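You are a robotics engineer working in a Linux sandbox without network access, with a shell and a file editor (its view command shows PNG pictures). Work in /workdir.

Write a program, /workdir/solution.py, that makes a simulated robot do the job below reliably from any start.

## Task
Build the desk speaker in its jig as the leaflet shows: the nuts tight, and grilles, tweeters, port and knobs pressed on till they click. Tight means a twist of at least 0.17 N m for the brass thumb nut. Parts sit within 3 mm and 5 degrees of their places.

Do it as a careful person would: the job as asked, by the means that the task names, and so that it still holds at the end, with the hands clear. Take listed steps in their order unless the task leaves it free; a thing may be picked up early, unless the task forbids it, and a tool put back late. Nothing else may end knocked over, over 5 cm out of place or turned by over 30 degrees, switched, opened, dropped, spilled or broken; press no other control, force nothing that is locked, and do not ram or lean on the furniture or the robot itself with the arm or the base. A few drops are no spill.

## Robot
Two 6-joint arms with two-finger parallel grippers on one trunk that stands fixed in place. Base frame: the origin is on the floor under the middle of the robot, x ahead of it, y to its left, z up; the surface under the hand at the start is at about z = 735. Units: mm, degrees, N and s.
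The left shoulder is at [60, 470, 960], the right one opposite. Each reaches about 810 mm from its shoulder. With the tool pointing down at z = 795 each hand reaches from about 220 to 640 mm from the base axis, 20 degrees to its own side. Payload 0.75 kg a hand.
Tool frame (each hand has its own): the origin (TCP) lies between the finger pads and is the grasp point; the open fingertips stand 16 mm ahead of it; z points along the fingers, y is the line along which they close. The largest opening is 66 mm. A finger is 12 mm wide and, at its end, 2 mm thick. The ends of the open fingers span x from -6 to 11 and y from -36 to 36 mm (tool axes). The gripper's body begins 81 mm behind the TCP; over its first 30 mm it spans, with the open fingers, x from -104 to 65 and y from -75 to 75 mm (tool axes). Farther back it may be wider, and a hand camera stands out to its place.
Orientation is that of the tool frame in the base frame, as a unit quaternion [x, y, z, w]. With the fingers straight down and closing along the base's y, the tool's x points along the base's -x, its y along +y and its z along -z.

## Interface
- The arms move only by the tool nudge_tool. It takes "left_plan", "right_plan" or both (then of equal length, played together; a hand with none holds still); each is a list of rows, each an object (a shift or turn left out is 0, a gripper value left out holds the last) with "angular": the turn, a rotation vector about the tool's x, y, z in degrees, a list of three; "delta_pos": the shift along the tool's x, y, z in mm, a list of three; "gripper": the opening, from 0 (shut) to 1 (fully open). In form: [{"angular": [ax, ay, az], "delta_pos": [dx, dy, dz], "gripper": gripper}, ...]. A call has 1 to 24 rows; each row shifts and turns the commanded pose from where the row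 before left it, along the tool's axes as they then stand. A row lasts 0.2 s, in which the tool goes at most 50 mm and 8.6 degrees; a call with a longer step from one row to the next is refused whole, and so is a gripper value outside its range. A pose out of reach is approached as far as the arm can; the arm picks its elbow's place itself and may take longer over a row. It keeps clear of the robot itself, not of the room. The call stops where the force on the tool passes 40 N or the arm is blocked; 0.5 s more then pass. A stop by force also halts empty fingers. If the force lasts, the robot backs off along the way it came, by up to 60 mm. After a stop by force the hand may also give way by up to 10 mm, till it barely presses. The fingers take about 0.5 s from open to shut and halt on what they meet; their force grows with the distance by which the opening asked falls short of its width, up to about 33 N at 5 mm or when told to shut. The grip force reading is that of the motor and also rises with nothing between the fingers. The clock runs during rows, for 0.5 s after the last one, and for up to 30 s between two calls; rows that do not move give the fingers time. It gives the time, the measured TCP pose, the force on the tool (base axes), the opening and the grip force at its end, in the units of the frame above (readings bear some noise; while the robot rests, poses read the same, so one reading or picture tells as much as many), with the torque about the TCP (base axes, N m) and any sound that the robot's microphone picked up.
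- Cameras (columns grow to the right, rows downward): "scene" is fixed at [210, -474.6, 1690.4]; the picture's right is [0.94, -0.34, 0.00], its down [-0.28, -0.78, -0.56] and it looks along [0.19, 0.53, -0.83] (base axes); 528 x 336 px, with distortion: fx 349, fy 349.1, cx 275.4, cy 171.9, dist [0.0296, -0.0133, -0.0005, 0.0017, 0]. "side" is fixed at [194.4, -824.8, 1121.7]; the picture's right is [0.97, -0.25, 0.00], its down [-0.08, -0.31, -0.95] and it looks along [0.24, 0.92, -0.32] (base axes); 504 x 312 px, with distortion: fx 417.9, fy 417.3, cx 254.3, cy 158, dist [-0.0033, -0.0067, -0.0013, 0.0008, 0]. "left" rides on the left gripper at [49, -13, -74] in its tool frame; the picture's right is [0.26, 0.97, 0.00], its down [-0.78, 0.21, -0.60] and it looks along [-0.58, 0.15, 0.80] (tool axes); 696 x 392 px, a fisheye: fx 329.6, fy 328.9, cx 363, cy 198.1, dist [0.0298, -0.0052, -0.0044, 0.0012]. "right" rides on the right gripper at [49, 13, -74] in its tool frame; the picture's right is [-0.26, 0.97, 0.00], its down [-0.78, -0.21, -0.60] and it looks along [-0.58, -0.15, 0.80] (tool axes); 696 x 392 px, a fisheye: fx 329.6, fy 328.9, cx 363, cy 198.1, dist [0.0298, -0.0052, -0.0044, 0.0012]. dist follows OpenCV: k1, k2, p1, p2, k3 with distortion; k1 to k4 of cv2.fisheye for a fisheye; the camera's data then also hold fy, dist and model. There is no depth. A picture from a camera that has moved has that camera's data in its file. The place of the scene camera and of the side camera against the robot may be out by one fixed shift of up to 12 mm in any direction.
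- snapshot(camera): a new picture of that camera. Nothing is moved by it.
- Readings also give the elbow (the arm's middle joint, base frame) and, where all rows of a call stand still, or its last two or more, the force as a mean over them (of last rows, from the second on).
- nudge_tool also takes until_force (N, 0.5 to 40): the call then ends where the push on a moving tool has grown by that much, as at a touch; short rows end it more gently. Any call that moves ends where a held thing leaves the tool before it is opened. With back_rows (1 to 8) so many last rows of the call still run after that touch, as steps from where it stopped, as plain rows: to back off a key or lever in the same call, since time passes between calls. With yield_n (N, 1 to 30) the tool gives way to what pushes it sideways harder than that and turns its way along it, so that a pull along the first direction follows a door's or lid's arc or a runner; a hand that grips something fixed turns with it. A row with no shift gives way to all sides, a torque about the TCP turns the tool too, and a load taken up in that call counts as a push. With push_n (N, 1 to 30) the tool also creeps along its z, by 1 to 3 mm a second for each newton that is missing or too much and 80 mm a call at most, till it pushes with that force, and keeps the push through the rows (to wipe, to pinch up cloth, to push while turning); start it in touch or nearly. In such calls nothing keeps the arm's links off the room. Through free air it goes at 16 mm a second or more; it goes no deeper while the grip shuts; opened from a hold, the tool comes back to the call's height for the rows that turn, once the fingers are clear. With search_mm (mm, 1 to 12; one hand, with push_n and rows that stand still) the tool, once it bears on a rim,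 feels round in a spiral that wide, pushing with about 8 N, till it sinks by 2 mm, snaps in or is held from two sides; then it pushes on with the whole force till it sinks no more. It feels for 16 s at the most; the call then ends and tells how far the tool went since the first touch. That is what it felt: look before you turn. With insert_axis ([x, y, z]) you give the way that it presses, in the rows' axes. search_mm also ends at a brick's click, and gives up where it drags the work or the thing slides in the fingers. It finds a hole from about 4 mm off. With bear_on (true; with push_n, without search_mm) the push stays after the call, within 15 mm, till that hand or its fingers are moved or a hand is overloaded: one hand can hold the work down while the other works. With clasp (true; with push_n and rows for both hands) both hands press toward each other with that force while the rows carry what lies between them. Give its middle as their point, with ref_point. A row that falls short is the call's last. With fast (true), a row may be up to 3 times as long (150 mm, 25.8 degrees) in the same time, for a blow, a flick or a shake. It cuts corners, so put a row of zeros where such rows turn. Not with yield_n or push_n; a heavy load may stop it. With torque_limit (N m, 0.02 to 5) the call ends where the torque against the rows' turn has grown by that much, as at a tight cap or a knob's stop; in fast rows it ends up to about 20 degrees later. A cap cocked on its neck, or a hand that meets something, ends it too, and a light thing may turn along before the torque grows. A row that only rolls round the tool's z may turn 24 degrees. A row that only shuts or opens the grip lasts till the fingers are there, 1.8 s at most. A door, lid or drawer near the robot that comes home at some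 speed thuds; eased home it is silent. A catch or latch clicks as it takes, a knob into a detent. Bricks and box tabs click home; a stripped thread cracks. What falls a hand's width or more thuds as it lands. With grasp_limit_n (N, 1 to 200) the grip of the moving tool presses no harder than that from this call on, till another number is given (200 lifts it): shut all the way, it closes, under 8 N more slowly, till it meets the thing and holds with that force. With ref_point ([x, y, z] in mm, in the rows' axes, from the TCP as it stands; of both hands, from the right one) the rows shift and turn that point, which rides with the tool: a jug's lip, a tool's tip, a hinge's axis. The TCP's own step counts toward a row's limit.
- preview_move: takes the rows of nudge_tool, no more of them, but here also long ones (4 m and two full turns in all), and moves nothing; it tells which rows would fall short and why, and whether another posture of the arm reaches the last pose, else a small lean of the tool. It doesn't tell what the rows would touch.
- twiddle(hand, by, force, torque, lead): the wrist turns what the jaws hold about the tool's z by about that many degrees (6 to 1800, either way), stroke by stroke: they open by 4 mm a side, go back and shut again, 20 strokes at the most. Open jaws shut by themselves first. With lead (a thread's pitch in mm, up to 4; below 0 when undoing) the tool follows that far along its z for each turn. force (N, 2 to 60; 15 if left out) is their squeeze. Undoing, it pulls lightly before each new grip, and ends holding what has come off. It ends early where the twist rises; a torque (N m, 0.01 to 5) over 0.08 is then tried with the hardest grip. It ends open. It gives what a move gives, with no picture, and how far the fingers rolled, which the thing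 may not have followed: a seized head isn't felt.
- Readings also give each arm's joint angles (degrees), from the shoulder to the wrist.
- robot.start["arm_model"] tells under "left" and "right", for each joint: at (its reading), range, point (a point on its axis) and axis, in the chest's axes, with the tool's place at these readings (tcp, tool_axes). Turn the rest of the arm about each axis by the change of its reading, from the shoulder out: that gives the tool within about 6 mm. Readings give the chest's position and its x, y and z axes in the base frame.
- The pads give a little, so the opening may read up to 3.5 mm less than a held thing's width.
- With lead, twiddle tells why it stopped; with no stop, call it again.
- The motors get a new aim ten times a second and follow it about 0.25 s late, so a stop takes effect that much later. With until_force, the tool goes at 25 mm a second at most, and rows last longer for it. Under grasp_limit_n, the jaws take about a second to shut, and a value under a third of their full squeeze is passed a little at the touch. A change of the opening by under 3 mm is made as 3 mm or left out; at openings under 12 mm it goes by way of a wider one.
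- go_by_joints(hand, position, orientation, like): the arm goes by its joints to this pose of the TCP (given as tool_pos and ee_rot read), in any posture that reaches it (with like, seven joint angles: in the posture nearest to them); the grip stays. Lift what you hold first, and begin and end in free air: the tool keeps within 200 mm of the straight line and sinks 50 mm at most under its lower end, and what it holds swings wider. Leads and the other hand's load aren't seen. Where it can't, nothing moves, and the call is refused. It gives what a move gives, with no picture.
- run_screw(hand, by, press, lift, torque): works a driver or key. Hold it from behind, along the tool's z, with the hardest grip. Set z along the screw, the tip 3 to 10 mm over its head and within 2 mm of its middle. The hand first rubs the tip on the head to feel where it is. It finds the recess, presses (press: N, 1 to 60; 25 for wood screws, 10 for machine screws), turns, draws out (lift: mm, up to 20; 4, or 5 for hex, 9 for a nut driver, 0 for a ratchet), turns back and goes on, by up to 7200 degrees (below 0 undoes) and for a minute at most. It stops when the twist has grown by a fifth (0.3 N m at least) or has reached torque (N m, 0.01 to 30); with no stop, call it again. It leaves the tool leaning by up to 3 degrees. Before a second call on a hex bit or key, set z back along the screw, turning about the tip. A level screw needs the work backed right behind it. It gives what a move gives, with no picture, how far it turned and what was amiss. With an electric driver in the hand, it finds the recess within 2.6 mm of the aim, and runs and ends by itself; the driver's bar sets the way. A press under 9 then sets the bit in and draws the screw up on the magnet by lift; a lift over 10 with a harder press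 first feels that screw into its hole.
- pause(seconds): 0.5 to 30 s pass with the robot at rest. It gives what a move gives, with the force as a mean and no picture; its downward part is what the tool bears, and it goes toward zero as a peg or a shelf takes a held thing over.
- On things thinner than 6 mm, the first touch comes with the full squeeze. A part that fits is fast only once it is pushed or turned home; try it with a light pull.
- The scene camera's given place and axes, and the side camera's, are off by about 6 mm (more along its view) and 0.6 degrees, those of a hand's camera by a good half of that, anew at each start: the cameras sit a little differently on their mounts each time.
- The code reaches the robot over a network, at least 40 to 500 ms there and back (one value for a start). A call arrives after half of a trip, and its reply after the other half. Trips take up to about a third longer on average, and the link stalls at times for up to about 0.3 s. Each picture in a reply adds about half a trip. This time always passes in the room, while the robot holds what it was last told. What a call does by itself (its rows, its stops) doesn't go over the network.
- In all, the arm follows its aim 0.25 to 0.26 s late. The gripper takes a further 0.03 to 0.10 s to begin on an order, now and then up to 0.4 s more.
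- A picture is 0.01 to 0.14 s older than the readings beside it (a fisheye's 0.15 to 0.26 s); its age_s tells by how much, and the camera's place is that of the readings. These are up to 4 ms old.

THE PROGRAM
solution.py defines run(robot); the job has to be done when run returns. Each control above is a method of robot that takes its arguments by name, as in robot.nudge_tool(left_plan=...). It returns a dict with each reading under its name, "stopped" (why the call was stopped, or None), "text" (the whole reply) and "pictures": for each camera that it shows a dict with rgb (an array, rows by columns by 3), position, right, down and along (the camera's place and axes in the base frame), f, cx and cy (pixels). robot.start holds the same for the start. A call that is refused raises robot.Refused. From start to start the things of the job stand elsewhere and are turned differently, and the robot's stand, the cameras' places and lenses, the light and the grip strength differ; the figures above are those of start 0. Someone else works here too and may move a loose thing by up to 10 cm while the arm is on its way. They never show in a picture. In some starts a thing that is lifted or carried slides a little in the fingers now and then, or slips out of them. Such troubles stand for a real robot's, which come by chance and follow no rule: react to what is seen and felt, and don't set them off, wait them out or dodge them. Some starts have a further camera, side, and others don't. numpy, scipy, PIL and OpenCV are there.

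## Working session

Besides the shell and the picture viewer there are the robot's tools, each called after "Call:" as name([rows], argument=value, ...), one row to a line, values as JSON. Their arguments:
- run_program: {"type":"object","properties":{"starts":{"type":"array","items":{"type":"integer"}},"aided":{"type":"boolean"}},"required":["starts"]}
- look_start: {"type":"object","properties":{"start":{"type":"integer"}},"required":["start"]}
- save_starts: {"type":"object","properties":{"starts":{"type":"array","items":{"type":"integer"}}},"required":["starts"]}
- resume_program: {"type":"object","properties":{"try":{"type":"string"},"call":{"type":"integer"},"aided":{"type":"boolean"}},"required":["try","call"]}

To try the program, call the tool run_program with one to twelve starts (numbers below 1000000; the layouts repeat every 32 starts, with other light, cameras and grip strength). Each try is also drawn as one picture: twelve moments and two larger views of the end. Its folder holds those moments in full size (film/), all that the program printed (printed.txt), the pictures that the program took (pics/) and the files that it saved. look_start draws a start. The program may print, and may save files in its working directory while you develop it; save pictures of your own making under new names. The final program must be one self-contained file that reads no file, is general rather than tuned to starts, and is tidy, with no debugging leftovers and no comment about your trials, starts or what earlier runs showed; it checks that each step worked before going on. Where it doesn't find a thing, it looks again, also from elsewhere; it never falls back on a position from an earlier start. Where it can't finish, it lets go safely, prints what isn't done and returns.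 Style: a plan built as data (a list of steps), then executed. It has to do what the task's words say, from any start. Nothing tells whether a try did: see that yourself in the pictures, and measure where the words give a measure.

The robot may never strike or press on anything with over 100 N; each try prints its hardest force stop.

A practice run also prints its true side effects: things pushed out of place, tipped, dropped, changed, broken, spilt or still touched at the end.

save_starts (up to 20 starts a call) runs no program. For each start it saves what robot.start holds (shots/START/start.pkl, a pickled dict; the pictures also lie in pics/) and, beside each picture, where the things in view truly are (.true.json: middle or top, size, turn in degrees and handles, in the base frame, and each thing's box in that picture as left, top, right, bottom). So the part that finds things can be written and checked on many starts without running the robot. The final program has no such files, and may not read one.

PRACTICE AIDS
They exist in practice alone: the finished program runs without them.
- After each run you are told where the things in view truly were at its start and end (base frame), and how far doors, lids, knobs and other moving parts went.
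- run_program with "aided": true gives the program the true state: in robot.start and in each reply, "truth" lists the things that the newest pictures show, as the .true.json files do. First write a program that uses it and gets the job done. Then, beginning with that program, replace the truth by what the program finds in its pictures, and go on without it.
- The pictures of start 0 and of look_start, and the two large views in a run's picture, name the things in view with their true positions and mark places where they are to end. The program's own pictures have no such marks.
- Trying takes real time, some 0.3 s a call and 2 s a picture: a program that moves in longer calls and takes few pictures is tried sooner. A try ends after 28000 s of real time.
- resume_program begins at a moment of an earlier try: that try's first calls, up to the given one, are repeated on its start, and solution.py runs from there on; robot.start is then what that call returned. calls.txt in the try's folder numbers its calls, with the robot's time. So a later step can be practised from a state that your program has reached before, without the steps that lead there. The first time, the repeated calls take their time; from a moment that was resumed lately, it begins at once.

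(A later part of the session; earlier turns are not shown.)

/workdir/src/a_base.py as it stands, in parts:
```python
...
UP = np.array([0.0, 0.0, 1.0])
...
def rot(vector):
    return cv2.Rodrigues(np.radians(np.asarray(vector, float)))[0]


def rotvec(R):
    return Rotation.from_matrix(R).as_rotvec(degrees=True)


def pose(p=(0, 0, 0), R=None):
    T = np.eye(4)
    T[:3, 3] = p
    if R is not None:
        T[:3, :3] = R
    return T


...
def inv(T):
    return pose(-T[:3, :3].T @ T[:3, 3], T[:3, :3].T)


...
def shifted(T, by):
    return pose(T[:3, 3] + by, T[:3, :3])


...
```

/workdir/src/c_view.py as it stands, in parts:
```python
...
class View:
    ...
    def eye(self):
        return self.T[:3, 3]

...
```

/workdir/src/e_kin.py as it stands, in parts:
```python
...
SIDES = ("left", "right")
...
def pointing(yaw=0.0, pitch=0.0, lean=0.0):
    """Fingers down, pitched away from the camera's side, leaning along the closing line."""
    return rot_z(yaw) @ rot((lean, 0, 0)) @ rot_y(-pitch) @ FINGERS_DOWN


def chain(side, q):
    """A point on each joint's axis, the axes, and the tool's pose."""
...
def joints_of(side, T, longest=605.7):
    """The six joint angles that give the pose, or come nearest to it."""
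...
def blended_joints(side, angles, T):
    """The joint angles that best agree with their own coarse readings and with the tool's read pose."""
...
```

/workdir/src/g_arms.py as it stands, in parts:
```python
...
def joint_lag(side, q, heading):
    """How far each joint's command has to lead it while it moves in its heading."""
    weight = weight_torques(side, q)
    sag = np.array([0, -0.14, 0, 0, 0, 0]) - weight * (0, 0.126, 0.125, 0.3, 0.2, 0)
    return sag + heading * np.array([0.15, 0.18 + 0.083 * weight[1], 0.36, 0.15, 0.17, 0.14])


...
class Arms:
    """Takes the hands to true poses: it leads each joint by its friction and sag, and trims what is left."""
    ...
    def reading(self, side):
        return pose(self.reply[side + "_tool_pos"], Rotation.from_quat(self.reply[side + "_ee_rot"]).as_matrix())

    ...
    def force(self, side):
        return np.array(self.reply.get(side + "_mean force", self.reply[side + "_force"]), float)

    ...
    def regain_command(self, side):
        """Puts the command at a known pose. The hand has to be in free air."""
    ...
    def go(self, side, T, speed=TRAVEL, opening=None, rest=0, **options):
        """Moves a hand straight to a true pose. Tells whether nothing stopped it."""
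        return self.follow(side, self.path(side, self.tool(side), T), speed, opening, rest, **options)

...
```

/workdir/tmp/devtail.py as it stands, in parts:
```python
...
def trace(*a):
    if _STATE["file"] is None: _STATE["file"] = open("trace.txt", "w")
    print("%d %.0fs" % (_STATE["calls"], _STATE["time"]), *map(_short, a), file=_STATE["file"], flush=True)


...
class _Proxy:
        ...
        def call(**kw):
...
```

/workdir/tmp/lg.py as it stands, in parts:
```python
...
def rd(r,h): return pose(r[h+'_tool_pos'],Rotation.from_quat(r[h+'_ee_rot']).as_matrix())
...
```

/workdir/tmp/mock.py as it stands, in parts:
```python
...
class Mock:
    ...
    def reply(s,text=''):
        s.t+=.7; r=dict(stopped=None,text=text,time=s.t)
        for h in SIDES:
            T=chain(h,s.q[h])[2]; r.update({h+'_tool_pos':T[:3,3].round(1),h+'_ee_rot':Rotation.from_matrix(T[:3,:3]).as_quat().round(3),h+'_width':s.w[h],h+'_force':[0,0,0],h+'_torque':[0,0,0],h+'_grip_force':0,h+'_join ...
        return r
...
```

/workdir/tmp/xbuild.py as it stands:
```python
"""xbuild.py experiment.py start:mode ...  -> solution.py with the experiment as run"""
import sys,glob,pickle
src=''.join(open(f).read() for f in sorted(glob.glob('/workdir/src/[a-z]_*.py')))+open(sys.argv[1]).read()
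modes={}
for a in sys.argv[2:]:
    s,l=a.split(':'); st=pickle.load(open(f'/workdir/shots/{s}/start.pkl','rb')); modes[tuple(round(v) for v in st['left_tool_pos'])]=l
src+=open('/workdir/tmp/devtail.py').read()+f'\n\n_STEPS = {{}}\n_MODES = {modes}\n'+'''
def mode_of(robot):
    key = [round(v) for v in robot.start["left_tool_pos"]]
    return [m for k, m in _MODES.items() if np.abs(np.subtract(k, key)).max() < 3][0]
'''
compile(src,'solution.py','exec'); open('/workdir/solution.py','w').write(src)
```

Call:
run_program(starts=[0,1,2,3])

```text
start 0: the program ran to its end; ended at 83 s after 29 calls; force stops 0; side effects: none; picture: runs/010_start0/film.png
truly, at the start (base frame, mm): battery pack middle [319.0, 266.0, 744.0], turned 20.0 degrees; control amplifier middle [321.0, 65.0, 775.0], turned -80.0 degrees; ply divider middle [548.0, 385.0, 770.0], turned -90.0 degrees; damping pad middle [545.0, 579.0, 749.0], turned 102.0 degrees; ply divider middle [592.0, 385.0, 770.0], turned -90.0 degrees; damping pad middle [541.0, 491.0, 749.0], turned -81.0 degrees; front baffle middle [410.0, 458.0, 759.0], turned -90.0 degrees; full range driver middle [528.0, -330.0, 751.0], turned -145.0 degrees; full range driver middle [341.0, -150.0, 751.0], turned -66.0 degrees; brass thumb nut middle [355.0, -9.0, 741.0], turned -10.0 degrees; brass thumb nut middle [402.0, -45.0, 741.0], turned -98.0 degrees; brass thumb nut middle [403.0, -278.0, 741.0], turned 38.0 degrees; brass thumb nut middle [344.0, -84.0, 741.0], turned -163.0 degrees; driver grille middle [301.0, -252.0, 742.0], turned -19.0 degrees; driver grille middle [458.0, -125.0, 742.0], turned 176.0 degrees; small tweeter middle [500.0, -223.0, 747.0], turned -67.0 degrees
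truly, at the end (base frame, mm): battery pack middle [319.0, 266.0, 744.0], turned 20.0 degrees; control amplifier middle [321.0, 65.0, 775.0], turned -80.0 degrees; ply divider middle [548.0, 385.0, 770.0], turned -90.0 degrees; damping pad middle [545.0, 579.0, 749.0], turned 102.0 degrees; ply divider middle [592.0, 385.0, 770.0], turned -90.0 degrees; damping pad middle [541.0, 491.0, 749.0], turned -81.0 degrees; front baffle middle [410.0, 458.0, 759.0], turned -90.0 degrees; full range driver middle [528.0, -330.0, 751.0], turned -145.0 degrees; full range driver middle [341.0, -150.0, 751.0], turned -66.0 degrees; brass thumb nut middle [355.0, -9.0, 741.0], turned -10.0 degrees; brass thumb nut middle [402.0, -45.0, 741.0], turned -98.0 degrees; brass thumb nut middle [403.0, -278.0, 741.0], turned 38.0 degrees; brass thumb nut middle [344.0, -84.0, 741.0], turned -163.0 degrees; driver grille middle [301.0, -252.0, 742.0], turned -19.0 degrees; driver grille middle [458.0, -125.0, 742.0], turned 176.0 degrees; small tweeter middle [500.0, -223.0, 747.0], turned -67.0 degrees
robot 83 s, real 155 s, 29 calls

start 1: the program ran to its end; ended at 67 s after 29 calls; force stops 0; side effects: none; picture: runs/010_start1/film.png
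truly, at the start (base frame, mm): battery pack middle [357.0, 185.0, 744.0], turned 99.0 degrees; control amplifier middle [285.0, 70.0, 775.0], turned 104.0 degrees; ply divider middle [548.0, 335.0, 770.0], turned -90.0 degrees; damping pad middle [544.0, 543.0, 749.0], turned -154.0 degrees; ply divider middle [592.0, 335.0, 770.0], turned -90.0 degrees; damping pad middle [549.0, 447.0, 749.0], turned -84.0 degrees; front baffle middle [410.0, 408.0, 759.0], turned -90.0 degrees; full range driver middle [464.0, -122.0, 751.0], turned -82.0 degrees; full range driver middle [392.0, -251.0, 751.0], turned -15.0 degrees; brass thumb nut middle [368.0, -31.0, 741.0], turned -89.0 degrees; brass thumb nut middle [319.0, -143.0, 741.0], turned -97.0 degrees; brass thumb nut middle [391.0, -104.0, 741.0], turned 105.0 degrees; brass thumb nut middle [296.0, 164.0, 741.0], turned -170.0 degrees; driver grille middle [586.0, -127.0, 742.0], turned 11.0 degrees; driver grille middle [562.0, -251.0, 742.0], turned -92.0 degrees; small tweeter middle [349.0, -345.0, 747.0], turned -67.0 degrees
truly, at the end (base frame, mm): battery pack middle [357.0, 185.0, 744.0], turned 99.0 degrees; control amplifier middle [285.0, 70.0, 775.0], turned 104.0 degrees; ply divider middle [548.0, 335.0, 770.0], turned -90.0 degrees; damping pad middle [544.0, 543.0, 749.0], turned -154.0 degrees; ply divider middle [592.0, 335.0, 770.0], turned -90.0 degrees; damping pad middle [549.0, 447.0, 749.0], turned -84.0 degrees; front baffle middle [410.0, 408.0, 759.0], turned -90.0 degrees; full range driver middle [464.0, -122.0, 751.0], turned -82.0 degrees; full range driver middle [392.0, -251.0, 751.0], turned -15.0 degrees; brass thumb nut middle [368.0, -31.0, 741.0], turned -89.0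 degrees; brass thumb nut middle [319.0, -143.0, 741.0], turned -97.0 degrees; brass thumb nut middle [391.0, -104.0, 741.0], turned 105.0 degrees; brass thumb nut middle [296.0, 164.0, 741.0], turned -170.0 degrees; driver grille middle [586.0, -127.0, 742.0], turned 11.0 degrees; driver grille middle [562.0, -251.0, 742.0], turned -92.0 degrees; small tweeter middle [349.0, -345.0, 747.0], turned -67.0 degrees
robot 66 s, real 125 s, 29 calls

start 2: the program ran to its end; ended at 73 s after 43 calls; force stops 0; side effects: none; picture: runs/010_start2/film.png
truly, at the start (base frame, mm): battery pack middle [338.0, 158.0, 744.0], turned 105.0 degrees; control amplifier middle [370.0, 28.0, 775.0], turned -17.0 degrees; ply divider middle [598.0, 335.0, 770.0], turned -90.0 degrees; damping pad middle [621.0, 547.0, 749.0], turned -29.0 degrees; ply divider middle [642.0, 335.0, 770.0], turned -90.0 degrees; damping pad middle [615.0, 444.0, 749.0], turned -81.0 degrees; front baffle middle [460.0, 408.0, 759.0], turned -90.0 degrees; full range driver middle [334.0, -217.0, 751.0], turned 80.0 degrees; full range driver middle [584.0, -315.0, 751.0], turned 88.0 degrees; brass thumb nut middle [646.0, 79.0, 741.0], turned 171.0 degrees; brass thumb nut middle [418.0, 156.0, 741.0], turned 8.0 degrees; brass thumb nut middle [469.0, -174.0, 741.0], turned 83.0 degrees; brass thumb nut middle [396.0, -267.0, 741.0], turned 4.0 degrees; driver grille middle [609.0, -122.0, 742.0], turned 170.0 degrees; driver grille middle [366.0, -338.0, 742.0], turned -122.0 degrees; small tweeter middle [470.0, -102.0, 747.0], turned -143.0 degrees
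truly, at the end (base frame, mm): battery pack middle [338.0, 158.0, 744.0], turned 105.0 degrees; control amplifier middle [370.0, 28.0, 775.0], turned -17.0 degrees; ply divider middle [598.0, 335.0, 770.0], turned -90.0 degrees; damping pad middle [621.0, 547.0, 749.0], turned -29.0 degrees; ply divider middle [642.0, 335.0, 770.0], turned -90.0 degrees; damping pad middle [615.0, 444.0, 749.0], turned -81.0 degrees; front baffle middle [460.0, 408.0, 759.0], turned -90.0 degrees; full range driver middle [334.0, -217.0, 751.0], turned 80.0 degrees; full range driver middle [584.0, -315.0, 751.0], turned 88.0 degrees; brass thumb nut middle [646.0, 79.0, 741.0], turned 171.0 degrees; brass thumb nut middle [418.0, 156.0, 741.0], turned 8.0 degrees; brass thumb nut middle [469.0, -174.0, 741.0], turned 83.0 degrees; brass thumb nut middle [396.0, -267.0, 741.0], turned 4.0 degrees; driver grille middle [609.0, -122.0, 742.0], turned 170.0 degrees; driver grille middle [366.0, -338.0, 742.0], turned -122.0 degrees; small tweeter middle [470.0, -102.0, 747.0], turned -143.0 degrees
robot 73 s, real 144 s, 43 calls

start 3: the program ran to its end; ended at 62 s after 38 calls; force stops 0; side effects: none; picture: runs/010_start3/film.png
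truly, at the start (base frame, mm): battery pack middle [321.0, 40.0, 744.0], turned -2.0 degrees; control amplifier middle [291.0, -143.0, 775.0], turned -112.0 degrees; ply divider middle [548.0, 285.0, 770.0], turned -90.0 degrees; damping pad middle [569.0, 490.0, 749.0], turned 172.0 degrees; ply divider middle [592.0, 285.0, 770.0], turned -90.0 degrees; damping pad middle [549.0, 390.0, 749.0], turned -93.0 degrees; front baffle middle [410.0, 358.0, 759.0], turned -90.0 degrees; full range driver middle [422.0, -182.0, 751.0], turned -94.0 degrees; full range driver middle [532.0, -439.0, 751.0], turned -177.0 degrees; brass thumb nut middle [335.0, 185.0, 741.0], turned -41.0 degrees; brass thumb nut middle [360.0, -169.0, 741.0], turned -17.0 degrees; brass thumb nut middle [371.0, 93.0, 741.0], turned 173.0 degrees; brass thumb nut middle [314.0, -314.0, 741.0], turned -45.0 degrees; driver grille middle [501.0, -225.0, 742.0], turned 0.0 degrees; driver grille middle [391.0, -295.0, 742.0], turned -112.0 degrees; small tweeter middle [584.0, -259.0, 747.0], turned -148.0 degrees
truly, at the end (base frame, mm): battery pack middle [321.0, 40.0, 744.0], turned -2.0 degrees; control amplifier middle [291.0, -143.0, 775.0], turned -112.0 degrees; ply divider middle [548.0, 285.0, 770.0], turned -90.0 degrees; damping pad middle [569.0, 490.0, 749.0], turned 172.0 degrees; ply divider middle [592.0, 285.0, 770.0], turned -90.0 degrees; damping pad middle [549.0, 390.0, 749.0], turned -93.0 degrees; front baffle middle [410.0, 358.0, 759.0], turned -90.0 degrees; full range driver middle [422.0, -182.0, 751.0], turned -94.0 degrees; full range driver middle [532.0, -439.0, 751.0], turned -177.0 degrees; brass thumb nut middle [335.0, 185.0, 741.0], turned -41.0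 degrees; brass thumb nut middle [360.0, -169.0, 741.0], turned -17.0 degrees; brass thumb nut middle [371.0, 93.0, 741.0], turned 173.0 degrees; brass thumb nut middle [314.0, -314.0, 741.0], turned -45.0 degrees; driver grille middle [501.0, -225.0, 742.0], turned 0.0 degrees; driver grille middle [391.0, -295.0, 742.0], turned -112.0 degrees; small tweeter middle [584.0, -259.0, 747.0], turned -148.0 degrees
robot 62 s, real 121 s, 38 calls
```

```bash
cd /workdir/runs; for s in 0 1 2 3; do grep -v SAID 010_start$s/trace.txt | cut -d' ' -f3- | sed 's/ True//' ; done
```

```text
begin [-0.02 1.14 -0.52 -0.13 0.64 0.05] [3.90 -3.70 2.90] False
rows 20 [-0.06 1.35 -0.76 -0.15 0.73 -0.01] [3.23 -3.01 2.26]
rows 20 [-0.11 1.62 -1.16 -0.16 0.94 -0.07] [1.92 -1.89 1.55]
rows 20 [-0.16 1.85 -1.54 -0.14 1.08 -0.16] [1.07 -1.29 0.90]
rows 20 [-0.19 2.08 -1.91 -0.20 1.21 -0.22] [0.61 -0.66 0.64]
rows 20 [-0.23 2.31 -2.31 -0.23 1.41 -0.18] [0.40 -0.49 0.54]
rows 20 [-0.30 2.54 -2.71 -0.24 1.60 -0.27] [0.05 -0.26 0.26]
rows 20 [-0.35 2.73 -3.06 -0.24 1.74 -0.33] [0.08 -0.16 0.23]
rows 20 [-0.41 2.96 -3.45 -0.24 1.92 -0.39] [-0.02 0.03 0.13]
rows 20 [-0.46 3.17 -3.84 -0.26 2.08 -0.45] [-0.06 0.04 0.13]
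rows 20 [-0.51 3.39 -4.21 -0.26 2.26 -0.51] [-0.07 0.00 0.05]
rows 20 [-0.58 3.59 -4.59 -0.25 2.43 -0.57] [-0.12 0.09 0.12]
rows 20 [-0.63 3.83 -5.00 -0.25 2.61 -0.64] [-0.12 -0.07 0.21]
back [-0.68 3.93 -5.55 -0.26 2.92 -0.68] [5.80 -4.60 2.70] False
rows 1 [-0.74 4.15 -5.13 -0.24 2.67 -0.76] [8.08 -7.42 3.65]
rows 1 [-0.80 4.36 -5.51 -0.24 2.83 -0.82] [7.99 -7.53 2.85]
rows 1 [-0.83 4.54 -4.84 -0.05 2.28 -0.79] [11.2 -10.2 2.70]
rows 1 [-0.88 4.75 -4.77 -0.06 2.26 -0.83] [12.9 -11.9 2.49]
rows 1 [-0.88 4.90 -5.08 -0.05 2.41 -0.72] [12.6 -11.8 2.09]
rows 1 [-0.94 4.89 -4.74 -0.04 2.37 -0.78] [14.5 -13.4 2.42]
rows 1 [-0.99 5.05 -5.08 -0.03 2.53 -0.84] [14.2 -12.5 2.28]
rows 1 [-0.98 5.05 -5.03 -0.04 2.50 -0.81] [14.2 -13.3 2.59]
rows 1 [-0.98 5.05 -5.01 -0.04 2.40 -0.82] [14.5 -12.9 2.12]
rows 1 [-0.95 5.01 -5.02 -0.03 2.44 -0.79] [14.3 -13.1 2.42]
rows 1 [-0.97 4.78 -4.52 -0.03 2.22 -0.77] [14.2 -12.8 2.16]
rows 1 [-0.99 4.86 -4.59 -0.03 2.13 -0.82] [14.2 -13.1 2.20]
back [-0.87 4.08 -5.61 -0.03 2.78 -0.79] [4.40 -4.10 2.50] False
begin [-0.09 0.82 0.76 0.04 0.12 -0.27] [6.00 -5.20 2.50] False
rows 4 [-0.15 1.07 0.32 0.04 0.31 -0.33] [-0.16 -0.20 -0.01]
rows 4 [-0.12 1.30 -0.38 0.04 0.54 -0.29] [-0.13 -0.10 0.07]
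rows 4 [-0.18 1.55 -0.73 0.03 0.69 -0.36] [-3.83 2.80 -1.05]
rows 4 [-0.25 1.76 -1.01 0.04 0.84 -0.42] [5.70 -4.97 2.84]
rows 4 [-0.22 1.92 -0.94 0.03 0.86 -0.39] [7.10 -6.47 2.40]
rows 4 [-0.28 2.12 -1.28 0.03 1.01 -0.45] [6.11 -5.76 2.42]
rows 4 [-0.27 2.34 -1.53 0.07 1.16 -0.46] [3.36 -3.13 0.59]
rows 4 [-0.34 2.46 -1.24 0.07 0.89 -0.53] [9.09 -8.30 2.55]
rows 4 [-0.40 2.66 -1.62 0.07 1.08 -0.59] [8.31 -7.46 1.84]
rows 4 [-0.38 2.77 -1.79 0.08 1.19 -0.59] [9.46 -8.64 2.21]
rows 4 [-0.37 2.97 -1.83 0.06 1.19 -0.56] [10.4 -9.07 2.26]
rows 4 [-0.43 3.11 -2.13 0.06 1.32 -0.62] [9.59 -8.25 1.75]
back [-0.36 2.71 -2.48 -0.02 1.49 -0.59] [7.20 -5.50 2.80] False
rows 10 [-0.31 2.87 -2.10 -0.03 1.30 -0.54] [9.51 -8.53 2.25]
rows 10 [-0.26 2.91 -1.16 -0.04 0.85 -0.42] [12.5 -11.1 1.84]
rows 10 [-0.25 2.91 -1.17 -0.02 0.87 -0.47] [9.90 -8.27 0.62]
rows 10 [-0.19 2.65 -0.78 -0.01 0.74 -0.42] [6.68 -5.41 -0.25]
rows 10 [-0.16 2.65 -0.67 -0.01 0.67 -0.31] [9.54 -8.64 1.14]
rows 10 [-0.11 2.29 -0.06 -0.01 0.35 -0.27] [6.20 -5.49 -0.93]
rows 10 [-0.12 2.26 -0.09 -0.02 0.42 -0.32] [11.6 -10.1 1.71]
rows 10 [-0.02 2.03 0.25 -0.03 0.29 -0.19] [12.1 -10.6 1.80]
rows 10 [0.00 1.74 1.06 -0.03 -0.14 -0.23] [12.0 -10.4 1.41]
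rows 10 [0.05 1.67 1.17 -0.03 -0.19 -0.19] [11.9 -10.4 1.22]
rows 10 [0.11 1.74 0.87 -0.04 -0.03 -0.08] [10.4 -9.11 0.94]
rows 10 [0.14 1.59 1.10 -0.04 -0.12 -0.04] [11.1 -9.79 1.60]
back [0.10 0.01 1.60 -0.04 -0.43 -0.22] [-2.30 1.60 -0.20] False
centre [-0.10 0.68 0.46 0.16 -0.04 -0.16] [0.39 -0.72 1.08]
pm 0.01 [-0.10 0.68 0.47 0.16 -0.03 -0.16] [-0.94 0.90 0.36]
pm 0.01 [-0.09 0.70 0.48 0.15 -0.03 -0.16] [-1.01 1.05 0.27]
pm 0.01 [-0.09 0.71 0.48 0.15 -0.03 -0.16] [-1.03 0.80 0.26]
pm 0.01 [-0.09 0.70 0.52 0.15 -0.04 -0.16] [-0.73 0.70 0.23]
pm 0.01 [-0.08 0.71 0.51 0.16 -0.06 -0.15] [-0.82 0.70 0.15]
pm 0.01 [-0.07 0.72 0.50 0.16 -0.07 -0.15] [-1.09 1.02 0.23]
pm 0.01 [-0.06 0.73 0.50 0.13 -0.07 -0.15] [-1.09 0.81 0.40]
pm 0.01 [-0.06 0.73 0.52 0.14 -0.07 -0.15] [-0.89 0.73 0.13]
pm 0.02 [-0.06 0.74 0.52 0.14 -0.07 -0.15] [-0.98 0.65 0.30]
pm 0.02 [-0.06 0.75 0.52 0.16 -0.07 -0.15] [-1.08 0.79 0.18]
pm 0.02 [-0.08 0.76 0.54 0.16 -0.05 -0.15] [-0.76 0.76 0.02]
pm 0.02 [-0.10 0.76 0.54 0.22 -0.05 -0.16] [-0.74 0.75 0.14]
pm 0.02 [-0.10 0.77 0.55 0.22 -0.05 -0.16] [-1.00 0.70 0.09]
pm 0.02 [-0.09 0.77 0.56 0.23 -0.05 -0.16] [-0.82 0.93 -0.01]
pm 0.02 [-0.09 0.77 0.56 0.23 -0.05 -0.16] [-1.11 0.68 0.11]
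pm 0.02 [-0.09 0.78 0.56 0.23 -0.05 -0.16] [-0.70 0.68 0.25]
pm 0.04 [-0.09 0.78 0.56 0.23 -0.05 -0.16] [-0.87 0.58 -0.02]
pm 0.04 [-0.09 0.79 0.56 0.23 -0.05 -0.16] [-0.74 0.55 0.16]
pm 0.04 [-0.09 0.81 0.54 0.23 -0.04 -0.16] [-0.79 0.67 0.18]
pm 0.04 [-0.09 0.81 0.54 0.23 -0.04 -0.16] [-0.50 0.72 0.18]
pm 0.04 [-0.09 0.82 0.53 0.23 -0.05 -0.15] [-0.82 0.57 0.29]
pm 0.04 [-0.10 0.84 0.56 0.22 -0.04 -0.16] [-0.62 0.59 0.10]
pm 0.04 [-0.10 0.84 0.56 0.22 -0.04 -0.16] [-0.68 0.56 0.08]
pm 0.04 [-0.10 0.84 0.56 0.22 -0.04 -0.16] [-0.53 0.46 -0.09]
pm 0.10 [-0.10 0.84 0.56 0.22 -0.04 -0.16] [-0.54 0.22 -0.09]
pm 0.10 [-0.09 0.84 0.57 0.23 -0.03 -0.16] [-0.54 0.14 -0.02]
pm 0.10 [-0.09 0.85 0.57 0.23 -0.03 -0.16] [-0.48 0.30 0.20]
pm 0.10 [-0.10 0.85 0.57 0.24 -0.02 -0.16] [-0.42 0.29 -0.06]
pm 0.10 [-0.10 0.85 0.57 0.24 -0.02 -0.16] [-0.45 0.10 -0.32]
pm 0.10 [-0.10 0.85 0.57 0.24 -0.02 -0.16] [-0.53 0.45 0.19]
pm 0.10 [-0.10 0.86 0.57 0.24 -0.02 -0.16] [0.02 0.43 -0.19]
pm 0.10 [-0.10 0.86 0.57 0.24 -0.02 -0.16] [-0.35 0.37 0.14]
pm 0.20 [-0.10 0.86 0.57 0.24 -0.02 -0.16] [-0.52 0.42 -0.17]
pm 0.20 [-0.10 0.86 0.57 0.24 -0.02 -0.16] [-0.18 0.42 0.36]
pm 0.20 [-0.10 0.87 0.57 0.24 -0.03 -0.16] [-0.21 0.30 -0.14]
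pm 0.20 [-0.10 0.87 0.57 0.24 -0.03 -0.16] [-0.19 -0.09 -0.02]
pm 0.20 [-0.10 0.87 0.57 0.24 -0.03 -0.16] [0.05 0.29 -0.19]
pm 0.20 [-0.10 0.87 0.57 0.24 -0.03 -0.16] [-0.43 0.29 0.04]
pm 0.20 [-0.10 0.88 0.58 0.24 -0.03 -0.16] [-0.39 0.06 -0.17]
pm 0.20 [-0.10 0.88 0.58 0.24 -0.03 -0.16] [0.01 0.32 0.04]
big [-0.18 0.85 0.47 0.05 -0.00 0.06] [3.99 -3.99 2.76]
  tiny [-0.17 0.87 0.48 0.04 0.01 0.06] [4.93 -4.76 2.66]
  tiny [-0.16 0.84 0.59 0.04 -0.07 0.06] [4.13 -4.08 2.50]
big [-0.15 0.88 -0.11 0.06 0.28 0.07] [0.68 -0.86 1.71]
  tiny [-0.14 0.93 -0.13 0.05 0.31 0.07] [2.14 -2.18 2.90]
  tiny [-0.14 0.91 -0.06 0.05 0.18 0.07] [1.65 -1.59 2.66]
big [-0.14 0.97 -0.80 0.05 0.62 0.07] [1.66 -1.93 2.98]
  tiny [-0.14 1.01 -0.78 0.06 0.63 0.07] [1.94 -1.65 2.99]
  tiny [-0.14 1.01 -0.72 0.06 0.64 0.07] [1.40 -1.28 2.61]
big [-0.15 1.00 0.04 0.07 0.31 0.07] [4.97 -4.40 2.80]
  tiny [-0.17 1.00 0.11 0.14 0.28 0.06] [5.33 -4.79 2.90]
  tiny [-0.17 0.98 0.17 0.14 0.25 0.06] [5.15 -4.31 2.51]
big [-0.16 0.99 -0.04 0.15 0.33 0.06] [3.83 -3.58 2.74]
  tiny [-0.16 1.01 -0.02 0.16 0.33 0.07] [4.71 -4.49 2.96]
  tiny [-0.16 1.02 -0.02 0.16 0.33 0.07] [-0.83 0.28 0.38]
big [-0.13 1.05 -0.30 0.16 0.42 0.07] [3.54 -3.37 2.87]
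  tiny [-0.12 1.03 -0.20 0.15 0.35 0.08] [3.00 -2.59 2.31]
  tiny [-0.14 1.05 -0.20 0.15 0.34 0.07] [2.31 -2.11 2.01]
big [-0.14 1.06 0.09 0.15 0.23 0.07] [4.16 -3.41 2.57]
  tiny [-0.14 1.07 0.09 0.15 0.22 0.07] [3.24 -2.97 2.21]
  tiny [-0.13 1.05 0.16 0.15 0.19 0.07] [2.91 -2.77 1.68]
big [-0.12 1.07 0.22 0.16 0.14 0.08] [5.81 -5.33 2.81]
  tiny [-0.12 1.05 0.28 0.16 0.11 0.08] [5.88 -5.16 2.76]
  tiny [-0.10 1.06 0.31 0.13 0.13 0.08] [5.07 -4.52 2.22]
big [-0.10 1.05 -0.03 0.14 0.40 0.08] [5.57 -4.88 2.95]
  tiny [-0.10 1.05 0.01 0.14 0.35 0.08] [5.49 -5.08 2.68]
  tiny [-0.10 1.04 0.09 0.14 0.33 0.08] [4.89 -4.32 2.38]
big [-0.09 1.07 -0.31 0.13 0.41 0.05] [4.34 -3.80 3.14]
  tiny [-0.09 1.05 -0.23 0.13 0.39 0.06] [3.95 -3.88 2.86]
  tiny [-0.09 1.04 -0.19 0.13 0.34 0.06] [3.80 -3.38 2.72]
big [-0.08 1.06 -0.30 0.13 0.42 0.13] [3.44 -3.15 2.84]
  tiny [-0.08 1.09 -0.30 0.13 0.41 0.13] [4.30 -3.87 2.88]
  tiny [-0.09 1.10 -0.25 0.14 0.42 0.13] [3.76 -3.36 2.40]
big [-0.09 1.08 0.17 0.14 0.14 0.13] [5.13 -4.75 2.60]
  tiny [-0.09 1.08 0.21 0.14 0.12 0.13] [5.88 -4.99 2.74]
  tiny [-0.09 1.06 0.29 0.13 0.11 0.13] [4.99 -4.09 2.32]
```

```bash
cd /workdir/runs; sed -n '1,6p;20,22p' 010_start1/calls.txt | cut -c1-420; cd ../tmp; cat > n4.py <<'EOF'
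import lg
from lg import *
def track(run,dp,da):
    L=pickle.load(open(f'/workdir/runs/{run}/log.pkl','rb')); cmd={h:None for h in SIDES}; out=[]; n=0; last=L[0]['start']
    for l in L:
        if 'name' not in l: continue
        n+=1
        if 'reply' not in l or l['name'] in('snapshot','preview_move'): continue
        r,kw=l['reply'],l['kw']
        for h in SIDES:
            path=[]
            if l['name']=='go_by_joints' and kw['hand']==h: cmd[h]=pose(kw['position'],Rotation.from_quat(kw['orientation']).as_matrix()); since=0
            elif l['name']=='nudge_tool' and h+'_plan' in kw:
                if cmd[h] is not None:
                    path=[cmd[h]]
                    for row in kw[h+'_plan']: cmd[h]=cmd[h]@pose(np.round(row.get('delta_pos',(0,0,0)),dp),rot(np.round(row.get('angular',(0,0,0)),da))); path.append(cmd[h])
                if r['stopped'] or 'out of reach' in r['text'] or 'push_n' in kw: cmd[h]=None
                if cmd[h] is not None: out.append(dict(n=n,h=h,r=r,kw=kw,path=path,q0=blended_joints(h,last[h+'_joint angles'],rd(last,h)),q=blended_joints(h,r[h+'_joint angles'],rd(r,h))))
            elif kw.get('hand')==h: cmd[h]=None
        last=r
    return out
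if __name__=='__main__':
  for dp,da in ((9,9),(1,9),(9,1),(1,1),(1,2),(2,2)):
    R=[]
    for run in ('008_start0','008_start16','008_start5','008_start9','008_start23','008_start2'):
        for c in track(run,dp,da):
            h=c['h']; 
            if np.linalg.norm(c['r'][h+'_force'])>7: continue
            q=c['q0'].copy()
            for T in c['path']:
                k=joints_of(h,T); q=np.clip(q,k-joint_lag(h,q,np.ones(6)),k-joint_lag(h,q,-np.ones(6)))
            R.append(c['q']-q)
    print(dp,da,len(R),np.sqrt(np.mean(np.square(R),0)).round(3),np.median(np.abs(R),0).round(3))
EOF
python n4.py
```

```text
1 0.8 s go_by_joints
2 3.9 s nudge_tool
3 4.9 s nudge_tool
4 6.8 s nudge_tool
5 8.6 s nudge_tool
6 10.4 s nudge_tool
20 40.7 s nudge_tool
21 43.8 s nudge_tool
22 46.8 s nudge_tool
9 9 695 [0.11 0.26 0.38 0.17 0.29 0.22] [0.04 0.11 0.15 0.1  0.18 0.13]
1 9 695 [0.11 0.24 0.33 0.17 0.27 0.22] [0.04 0.1  0.14 0.1  0.17 0.13]
9 1 695 [0.3  0.63 1.2  0.49 0.89 0.65] [0.09 0.23 0.55 0.33 0.4  0.44]
1 1 695 [0.28 0.68 1.27 0.49 0.93 0.67] [0.08 0.23 0.49 0.33 0.39 0.43]
1 2 695 [0.11 0.23 0.31 0.16 0.26 0.21] [0.04 0.09 0.12 0.1  0.16 0.12]
2 2 695 [0.1  0.26 0.37 0.16 0.28 0.22] [0.04 0.11 0.15 0.1  0.16 0.13]
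```

```bash
cd /workdir/tmp; cat > x11.py <<'EOF'


def run(robot):
    arms = Arms(robot); h = "left"; mode = mode_of(robot)
    T = pose((420, 150, 960), pointing(-40, 0))
    while joints_of(h, T)[2] > 41: T = shifted(T, np.array([0.75, -0.66, 0]))
    arms.regain_command(h); arms.go(h, T)
    quat = Rotation.from_matrix(T[:3, :3]).as_quat().round(3); p = (T[:3, 3] + 10 * UP).round(1)
    arms.call("go_by_joints", hand=h, position=p.tolist(), like=list(arms.reply[h + "_joint angles"]), orientation=quat.tolist())
    C = [pose(p, Rotation.from_quat(quat).as_matrix())]
    def n(qs, rest=2, **k):
        rows = []
        for q in qs:
            U = q if np.ndim(q) == 2 else chain(h, q)[2]
            s = inv(C[0]) @ U; r = {"delta_pos": s[:3, 3].round(1).tolist(), "angular": rotvec(s[:3, :3]).round(2).tolist()}
            C[0] = C[0] @ pose(r["delta_pos"], rot(r["angular"])); rows.append(r)
        arms.call("nudge_tool", left_plan=rows + [{}] * rest, **k)
    def say(name): trace(name, blended_joints(h, arms.reply[h + "_joint angles"], arms.reading(h)) - joints_of(h, C[0]), arms.force(h)[0], np.array(arms.reply["left_torque"]))
    A = C[0].copy(); q0 = joints_of(h, A); e = np.eye(6)
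    if mode == "a":
        n([A @ pose((-3, 0, 0)), A]); say("begin")
        for i in range(20): n([C[0] @ pose((0.2, 0, 0))]); say("x 0.2")
        q = joints_of(h, C[0]); n([q + 1.0 * e[4]]); say("begin")
        for i in range(12): n([joints_of(h, C[0]) + 0.08 * e[4]]); say("j5 0.08")
    if mode in "bc":
        for kicks in {"b": (0, 1), "c": (3, -1)}[mode]:
            for i in range(10):
                back = A @ pose((-4, -6, 0))
                n([back, back, A @ pose((-2, -3, 0)), A] + ([q0 + 0.4 * e[1], q0] * kicks if kicks >= 0 else [q0 + 2 * e[5], q0]), 1); say("kicks %d" % kicks)
    if mode == "d":
        n([A @ pose((0, -8, 0)), A @ pose((0, -8, 0)), A]); say("begin")
        for i in range(14): n([C[0] @ pose((0, 0.3, 0))]); say("y 0.3")
        q = joints_of(h, C[0]); n([q + 1.0 * e[3]]); say("begin")
        for i in range(12): n([joints_of(h, C[0]) + 0.08 * e[3]]); say("j4 0.08")
EOF
python xbuild.py x11.py 0:a 1:b 2:c 3:d
```

```text
(no output)
```

Call:
run_program(starts=[0,1,2,3])

```text
start 0: the program ran to its end; ended at 46 s after 37 calls; force stops 0; side effects: none; picture: runs/011_start0/film.png
truly, at the start (base frame, mm): battery pack middle [319.0, 266.0, 744.0], turned 20.0 degrees; control amplifier middle [321.0, 65.0, 775.0], turned -80.0 degrees; ply divider middle [548.0, 385.0, 770.0], turned -90.0 degrees; damping pad middle [545.0, 579.0, 749.0], turned 102.0 degrees; ply divider middle [592.0, 385.0, 770.0], turned -90.0 degrees; damping pad middle [541.0, 491.0, 749.0], turned -81.0 degrees; front baffle middle [410.0, 458.0, 759.0], turned -90.0 degrees; full range driver middle [528.0, -330.0, 751.0], turned -145.0 degrees; full range driver middle [341.0, -150.0, 751.0], turned -66.0 degrees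; brass thumb nut middle [355.0, -9.0, 741.0], turned -10.0 degrees; brass thumb nut middle [402.0, -45.0, 741.0], turned -98.0 degrees; brass thumb nut middle [403.0, -278.0, 741.0], turned 38.0 degrees; brass thumb nut middle [344.0, -84.0, 741.0], turned -163.0 degrees; driver grille middle [301.0, -252.0, 742.0], turned -19.0 degrees; driver grille middle [458.0, -125.0, 742.0], turned 176.0 degrees; small tweeter middle [500.0, -223.0, 747.0], turned -67.0 degrees
truly, at the end (base frame, mm): battery pack middle [319.0, 266.0, 744.0], turned 20.0 degrees; control amplifier middle [321.0, 65.0, 775.0], turned -80.0 degrees; ply divider middle [548.0, 385.0, 770.0], turned -90.0 degrees; damping pad middle [545.0, 579.0, 749.0], turned 102.0 degrees; ply divider middle [592.0, 385.0, 770.0], turned -90.0 degrees; damping pad middle [541.0, 491.0, 749.0], turned -81.0 degrees; front baffle middle [410.0, 458.0, 759.0], turned -90.0 degrees; full range driver middle [528.0, -330.0, 751.0], turned -145.0 degrees; full range driver middle [341.0, -150.0, 751.0], turned -66.0 degrees; brass thumb nut middle [355.0, -9.0, 741.0], turned -10.0 degrees; brass thumb nut middle [402.0, -45.0, 741.0], turned -98.0 degrees; brass thumb nut middle [403.0, -278.0, 741.0], turned 38.0 degrees; brass thumb nut middle [344.0, -84.0, 741.0], turned -163.0 degrees; driver grille middle [301.0, -252.0, 742.0], turned -19.0 degrees; driver grille middle [458.0, -125.0, 742.0], turned 176.0 degrees; small tweeter middle [500.0, -223.0, 747.0], turned -67.0 degrees
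robot 46 s, real 85 s, 37 calls

start 1: the program ran to its end; ended at 41 s after 23 calls; force stops 0; side effects: none; picture: runs/011_start1/film.png
truly, at the start (base frame, mm): battery pack middle [357.0, 185.0, 744.0], turned 99.0 degrees; control amplifier middle [285.0, 70.0, 775.0], turned 104.0 degrees; ply divider middle [548.0, 335.0, 770.0], turned -90.0 degrees; damping pad middle [544.0, 543.0, 749.0], turned -154.0 degrees; ply divider middle [592.0, 335.0, 770.0], turned -90.0 degrees; damping pad middle [549.0, 447.0, 749.0], turned -84.0 degrees; front baffle middle [410.0, 408.0, 759.0], turned -90.0 degrees; full range driver middle [464.0, -122.0, 751.0], turned -82.0 degrees; full range driver middle [392.0, -251.0, 751.0], turned -15.0 degrees; brass thumb nut middle [368.0, -31.0, 741.0], turned -89.0 degrees; brass thumb nut middle [319.0, -143.0, 741.0], turned -97.0 degrees; brass thumb nut middle [391.0, -104.0, 741.0], turned 105.0 degrees; brass thumb nut middle [296.0, 164.0, 741.0], turned -170.0 degrees; driver grille middle [586.0, -127.0, 742.0], turned 11.0 degrees; driver grille middle [562.0, -251.0, 742.0], turned -92.0 degrees; small tweeter middle [349.0, -345.0, 747.0], turned -67.0 degrees
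truly, at the end (base frame, mm): battery pack middle [357.0, 185.0, 744.0], turned 99.0 degrees; control amplifier middle [285.0, 70.0, 775.0], turned 104.0 degrees; ply divider middle [548.0, 335.0, 770.0], turned -90.0 degrees; damping pad middle [544.0, 543.0, 749.0], turned -154.0 degrees; ply divider middle [592.0, 335.0, 770.0], turned -90.0 degrees; damping pad middle [549.0, 447.0, 749.0], turned -84.0 degrees; front baffle middle [410.0, 408.0, 759.0], turned -90.0 degrees; full range driver middle [464.0, -122.0, 751.0], turned -82.0 degrees; full range driver middle [392.0, -251.0, 751.0], turned -15.0 degrees; brass thumb nut middle [368.0, -31.0, 741.0], turned -89.0 degrees; brass thumb nut middle [319.0, -143.0, 741.0], turned -97.0 degrees; brass thumb nut middle [391.0, -104.0, 741.0], turned 105.0 degrees; brass thumb nut middle [296.0, 164.0, 741.0], turned -170.0 degrees; driver grille middle [586.0, -127.0, 742.0], turned 11.0 degrees; driver grille middle [562.0, -251.0, 742.0], turned -92.0 degrees; small tweeter middle [349.0, -345.0, 747.0], turned -67.0 degrees
robot 41 s, real 83 s, 23 calls

start 2: the program ran to its end; ended at 54 s after 23 calls; force stops 0; side effects: none; picture: runs/011_start2/film.png
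truly, at the start (base frame, mm): battery pack middle [338.0, 158.0, 744.0], turned 105.0 degrees; control amplifier middle [370.0, 28.0, 775.0], turned -17.0 degrees; ply divider middle [598.0, 335.0, 770.0], turned -90.0 degrees; damping pad middle [621.0, 547.0, 749.0], turned -29.0 degrees; ply divider middle [642.0, 335.0, 770.0], turned -90.0 degrees; damping pad middle [615.0, 444.0, 749.0], turned -81.0 degrees; front baffle middle [460.0, 408.0, 759.0], turned -90.0 degrees; full range driver middle [334.0, -217.0, 751.0], turned 80.0 degrees; full range driver middle [584.0, -315.0, 751.0], turned 88.0 degrees; brass thumb nut middle [646.0, 79.0, 741.0], turned 171.0 degrees; brass thumb nut middle [418.0, 156.0, 741.0], turned 8.0 degrees; brass thumb nut middle [469.0, -174.0, 741.0], turned 83.0 degrees; brass thumb nut middle [396.0, -267.0, 741.0], turned 4.0 degrees; driver grille middle [609.0, -122.0, 742.0], turned 170.0 degrees; driver grille middle [366.0, -338.0, 742.0], turned -122.0 degrees; small tweeter middle [470.0, -102.0, 747.0], turned -143.0 degrees
truly, at the end (base frame, mm): battery pack middle [338.0, 158.0, 744.0], turned 105.0 degrees; control amplifier middle [370.0, 28.0, 775.0], turned -17.0 degrees; ply divider middle [598.0, 335.0, 770.0], turned -90.0 degrees; damping pad middle [621.0, 547.0, 749.0], turned -29.0 degrees; ply divider middle [642.0, 335.0, 770.0], turned -90.0 degrees; damping pad middle [615.0, 444.0, 749.0], turned -81.0 degrees; front baffle middle [460.0, 408.0, 759.0], turned -90.0 degrees; full range driver middle [334.0, -217.0, 751.0], turned 80.0 degrees; full range driver middle [584.0, -315.0, 751.0], turned 88.0 degrees; brass thumb nut middle [646.0, 79.0, 741.0], turned 171.0 degrees;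 brass thumb nut middle [418.0, 156.0, 741.0], turned 8.0 degrees; brass thumb nut middle [469.0, -174.0, 741.0], turned 83.0 degrees; brass thumb nut middle [396.0, -267.0, 741.0], turned 4.0 degrees; driver grille middle [609.0, -122.0, 742.0], turned 170.0 degrees; driver grille middle [366.0, -338.0, 742.0], turned -122.0 degrees; small tweeter middle [470.0, -102.0, 747.0], turned -143.0 degrees
robot 54 s, real 109 s, 23 calls

start 3: the program ran to its end; ended at 39 s after 31 calls; force stops 0; side effects: none; picture: runs/011_start3/film.png
truly, at the start (base frame, mm): battery pack middle [321.0, 40.0, 744.0], turned -2.0 degrees; control amplifier middle [291.0, -143.0, 775.0], turned -112.0 degrees; ply divider middle [548.0, 285.0, 770.0], turned -90.0 degrees; damping pad middle [569.0, 490.0, 749.0], turned 172.0 degrees; ply divider middle [592.0, 285.0, 770.0], turned -90.0 degrees; damping pad middle [549.0, 390.0, 749.0], turned -93.0 degrees; front baffle middle [410.0, 358.0, 759.0], turned -90.0 degrees; full range driver middle [422.0, -182.0, 751.0], turned -94.0 degrees; full range driver middle [532.0, -439.0, 751.0], turned -177.0 degrees; brass thumb nut middle [335.0, 185.0, 741.0], turned -41.0 degrees; brass thumb nut middle [360.0, -169.0, 741.0], turned -17.0 degrees; brass thumb nut middle [371.0, 93.0, 741.0], turned 173.0 degrees; brass thumb nut middle [314.0, -314.0, 741.0], turned -45.0 degrees; driver grille middle [501.0, -225.0, 742.0], turned 0.0 degrees; driver grille middle [391.0, -295.0, 742.0], turned -112.0 degrees; small tweeter middle [584.0, -259.0, 747.0], turned -148.0 degrees
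truly, at the end (base frame, mm): battery pack middle [321.0, 40.0, 744.0], turned -2.0 degrees; control amplifier middle [291.0, -143.0, 775.0], turned -112.0 degrees; ply divider middle [548.0, 285.0, 770.0], turned -90.0 degrees; damping pad middle [569.0, 490.0, 749.0], turned 172.0 degrees; ply divider middle [592.0, 285.0, 770.0], turned -90.0 degrees; damping pad middle [549.0, 390.0, 749.0], turned -93.0 degrees; front baffle middle [410.0, 358.0, 759.0], turned -90.0 degrees; full range driver middle [422.0, -182.0, 751.0], turned -94.0 degrees; full range driver middle [532.0, -439.0, 751.0], turned -177.0 degrees; brass thumb nut middle [335.0, 185.0, 741.0], turned -41.0 degrees; brass thumb nut middle [360.0, -169.0, 741.0], turned -17.0 degrees; brass thumb nut middle [371.0, 93.0, 741.0], turned 173.0 degrees; brass thumb nut middle [314.0, -314.0, 741.0], turned -45.0 degrees; driver grille middle [501.0, -225.0, 742.0], turned 0.0 degrees; driver grille middle [391.0, -295.0, 742.0], turned -112.0 degrees; small tweeter middle [584.0, -259.0, 747.0], turned -148.0 degrees
robot 39 s, real 78 s, 31 calls
```

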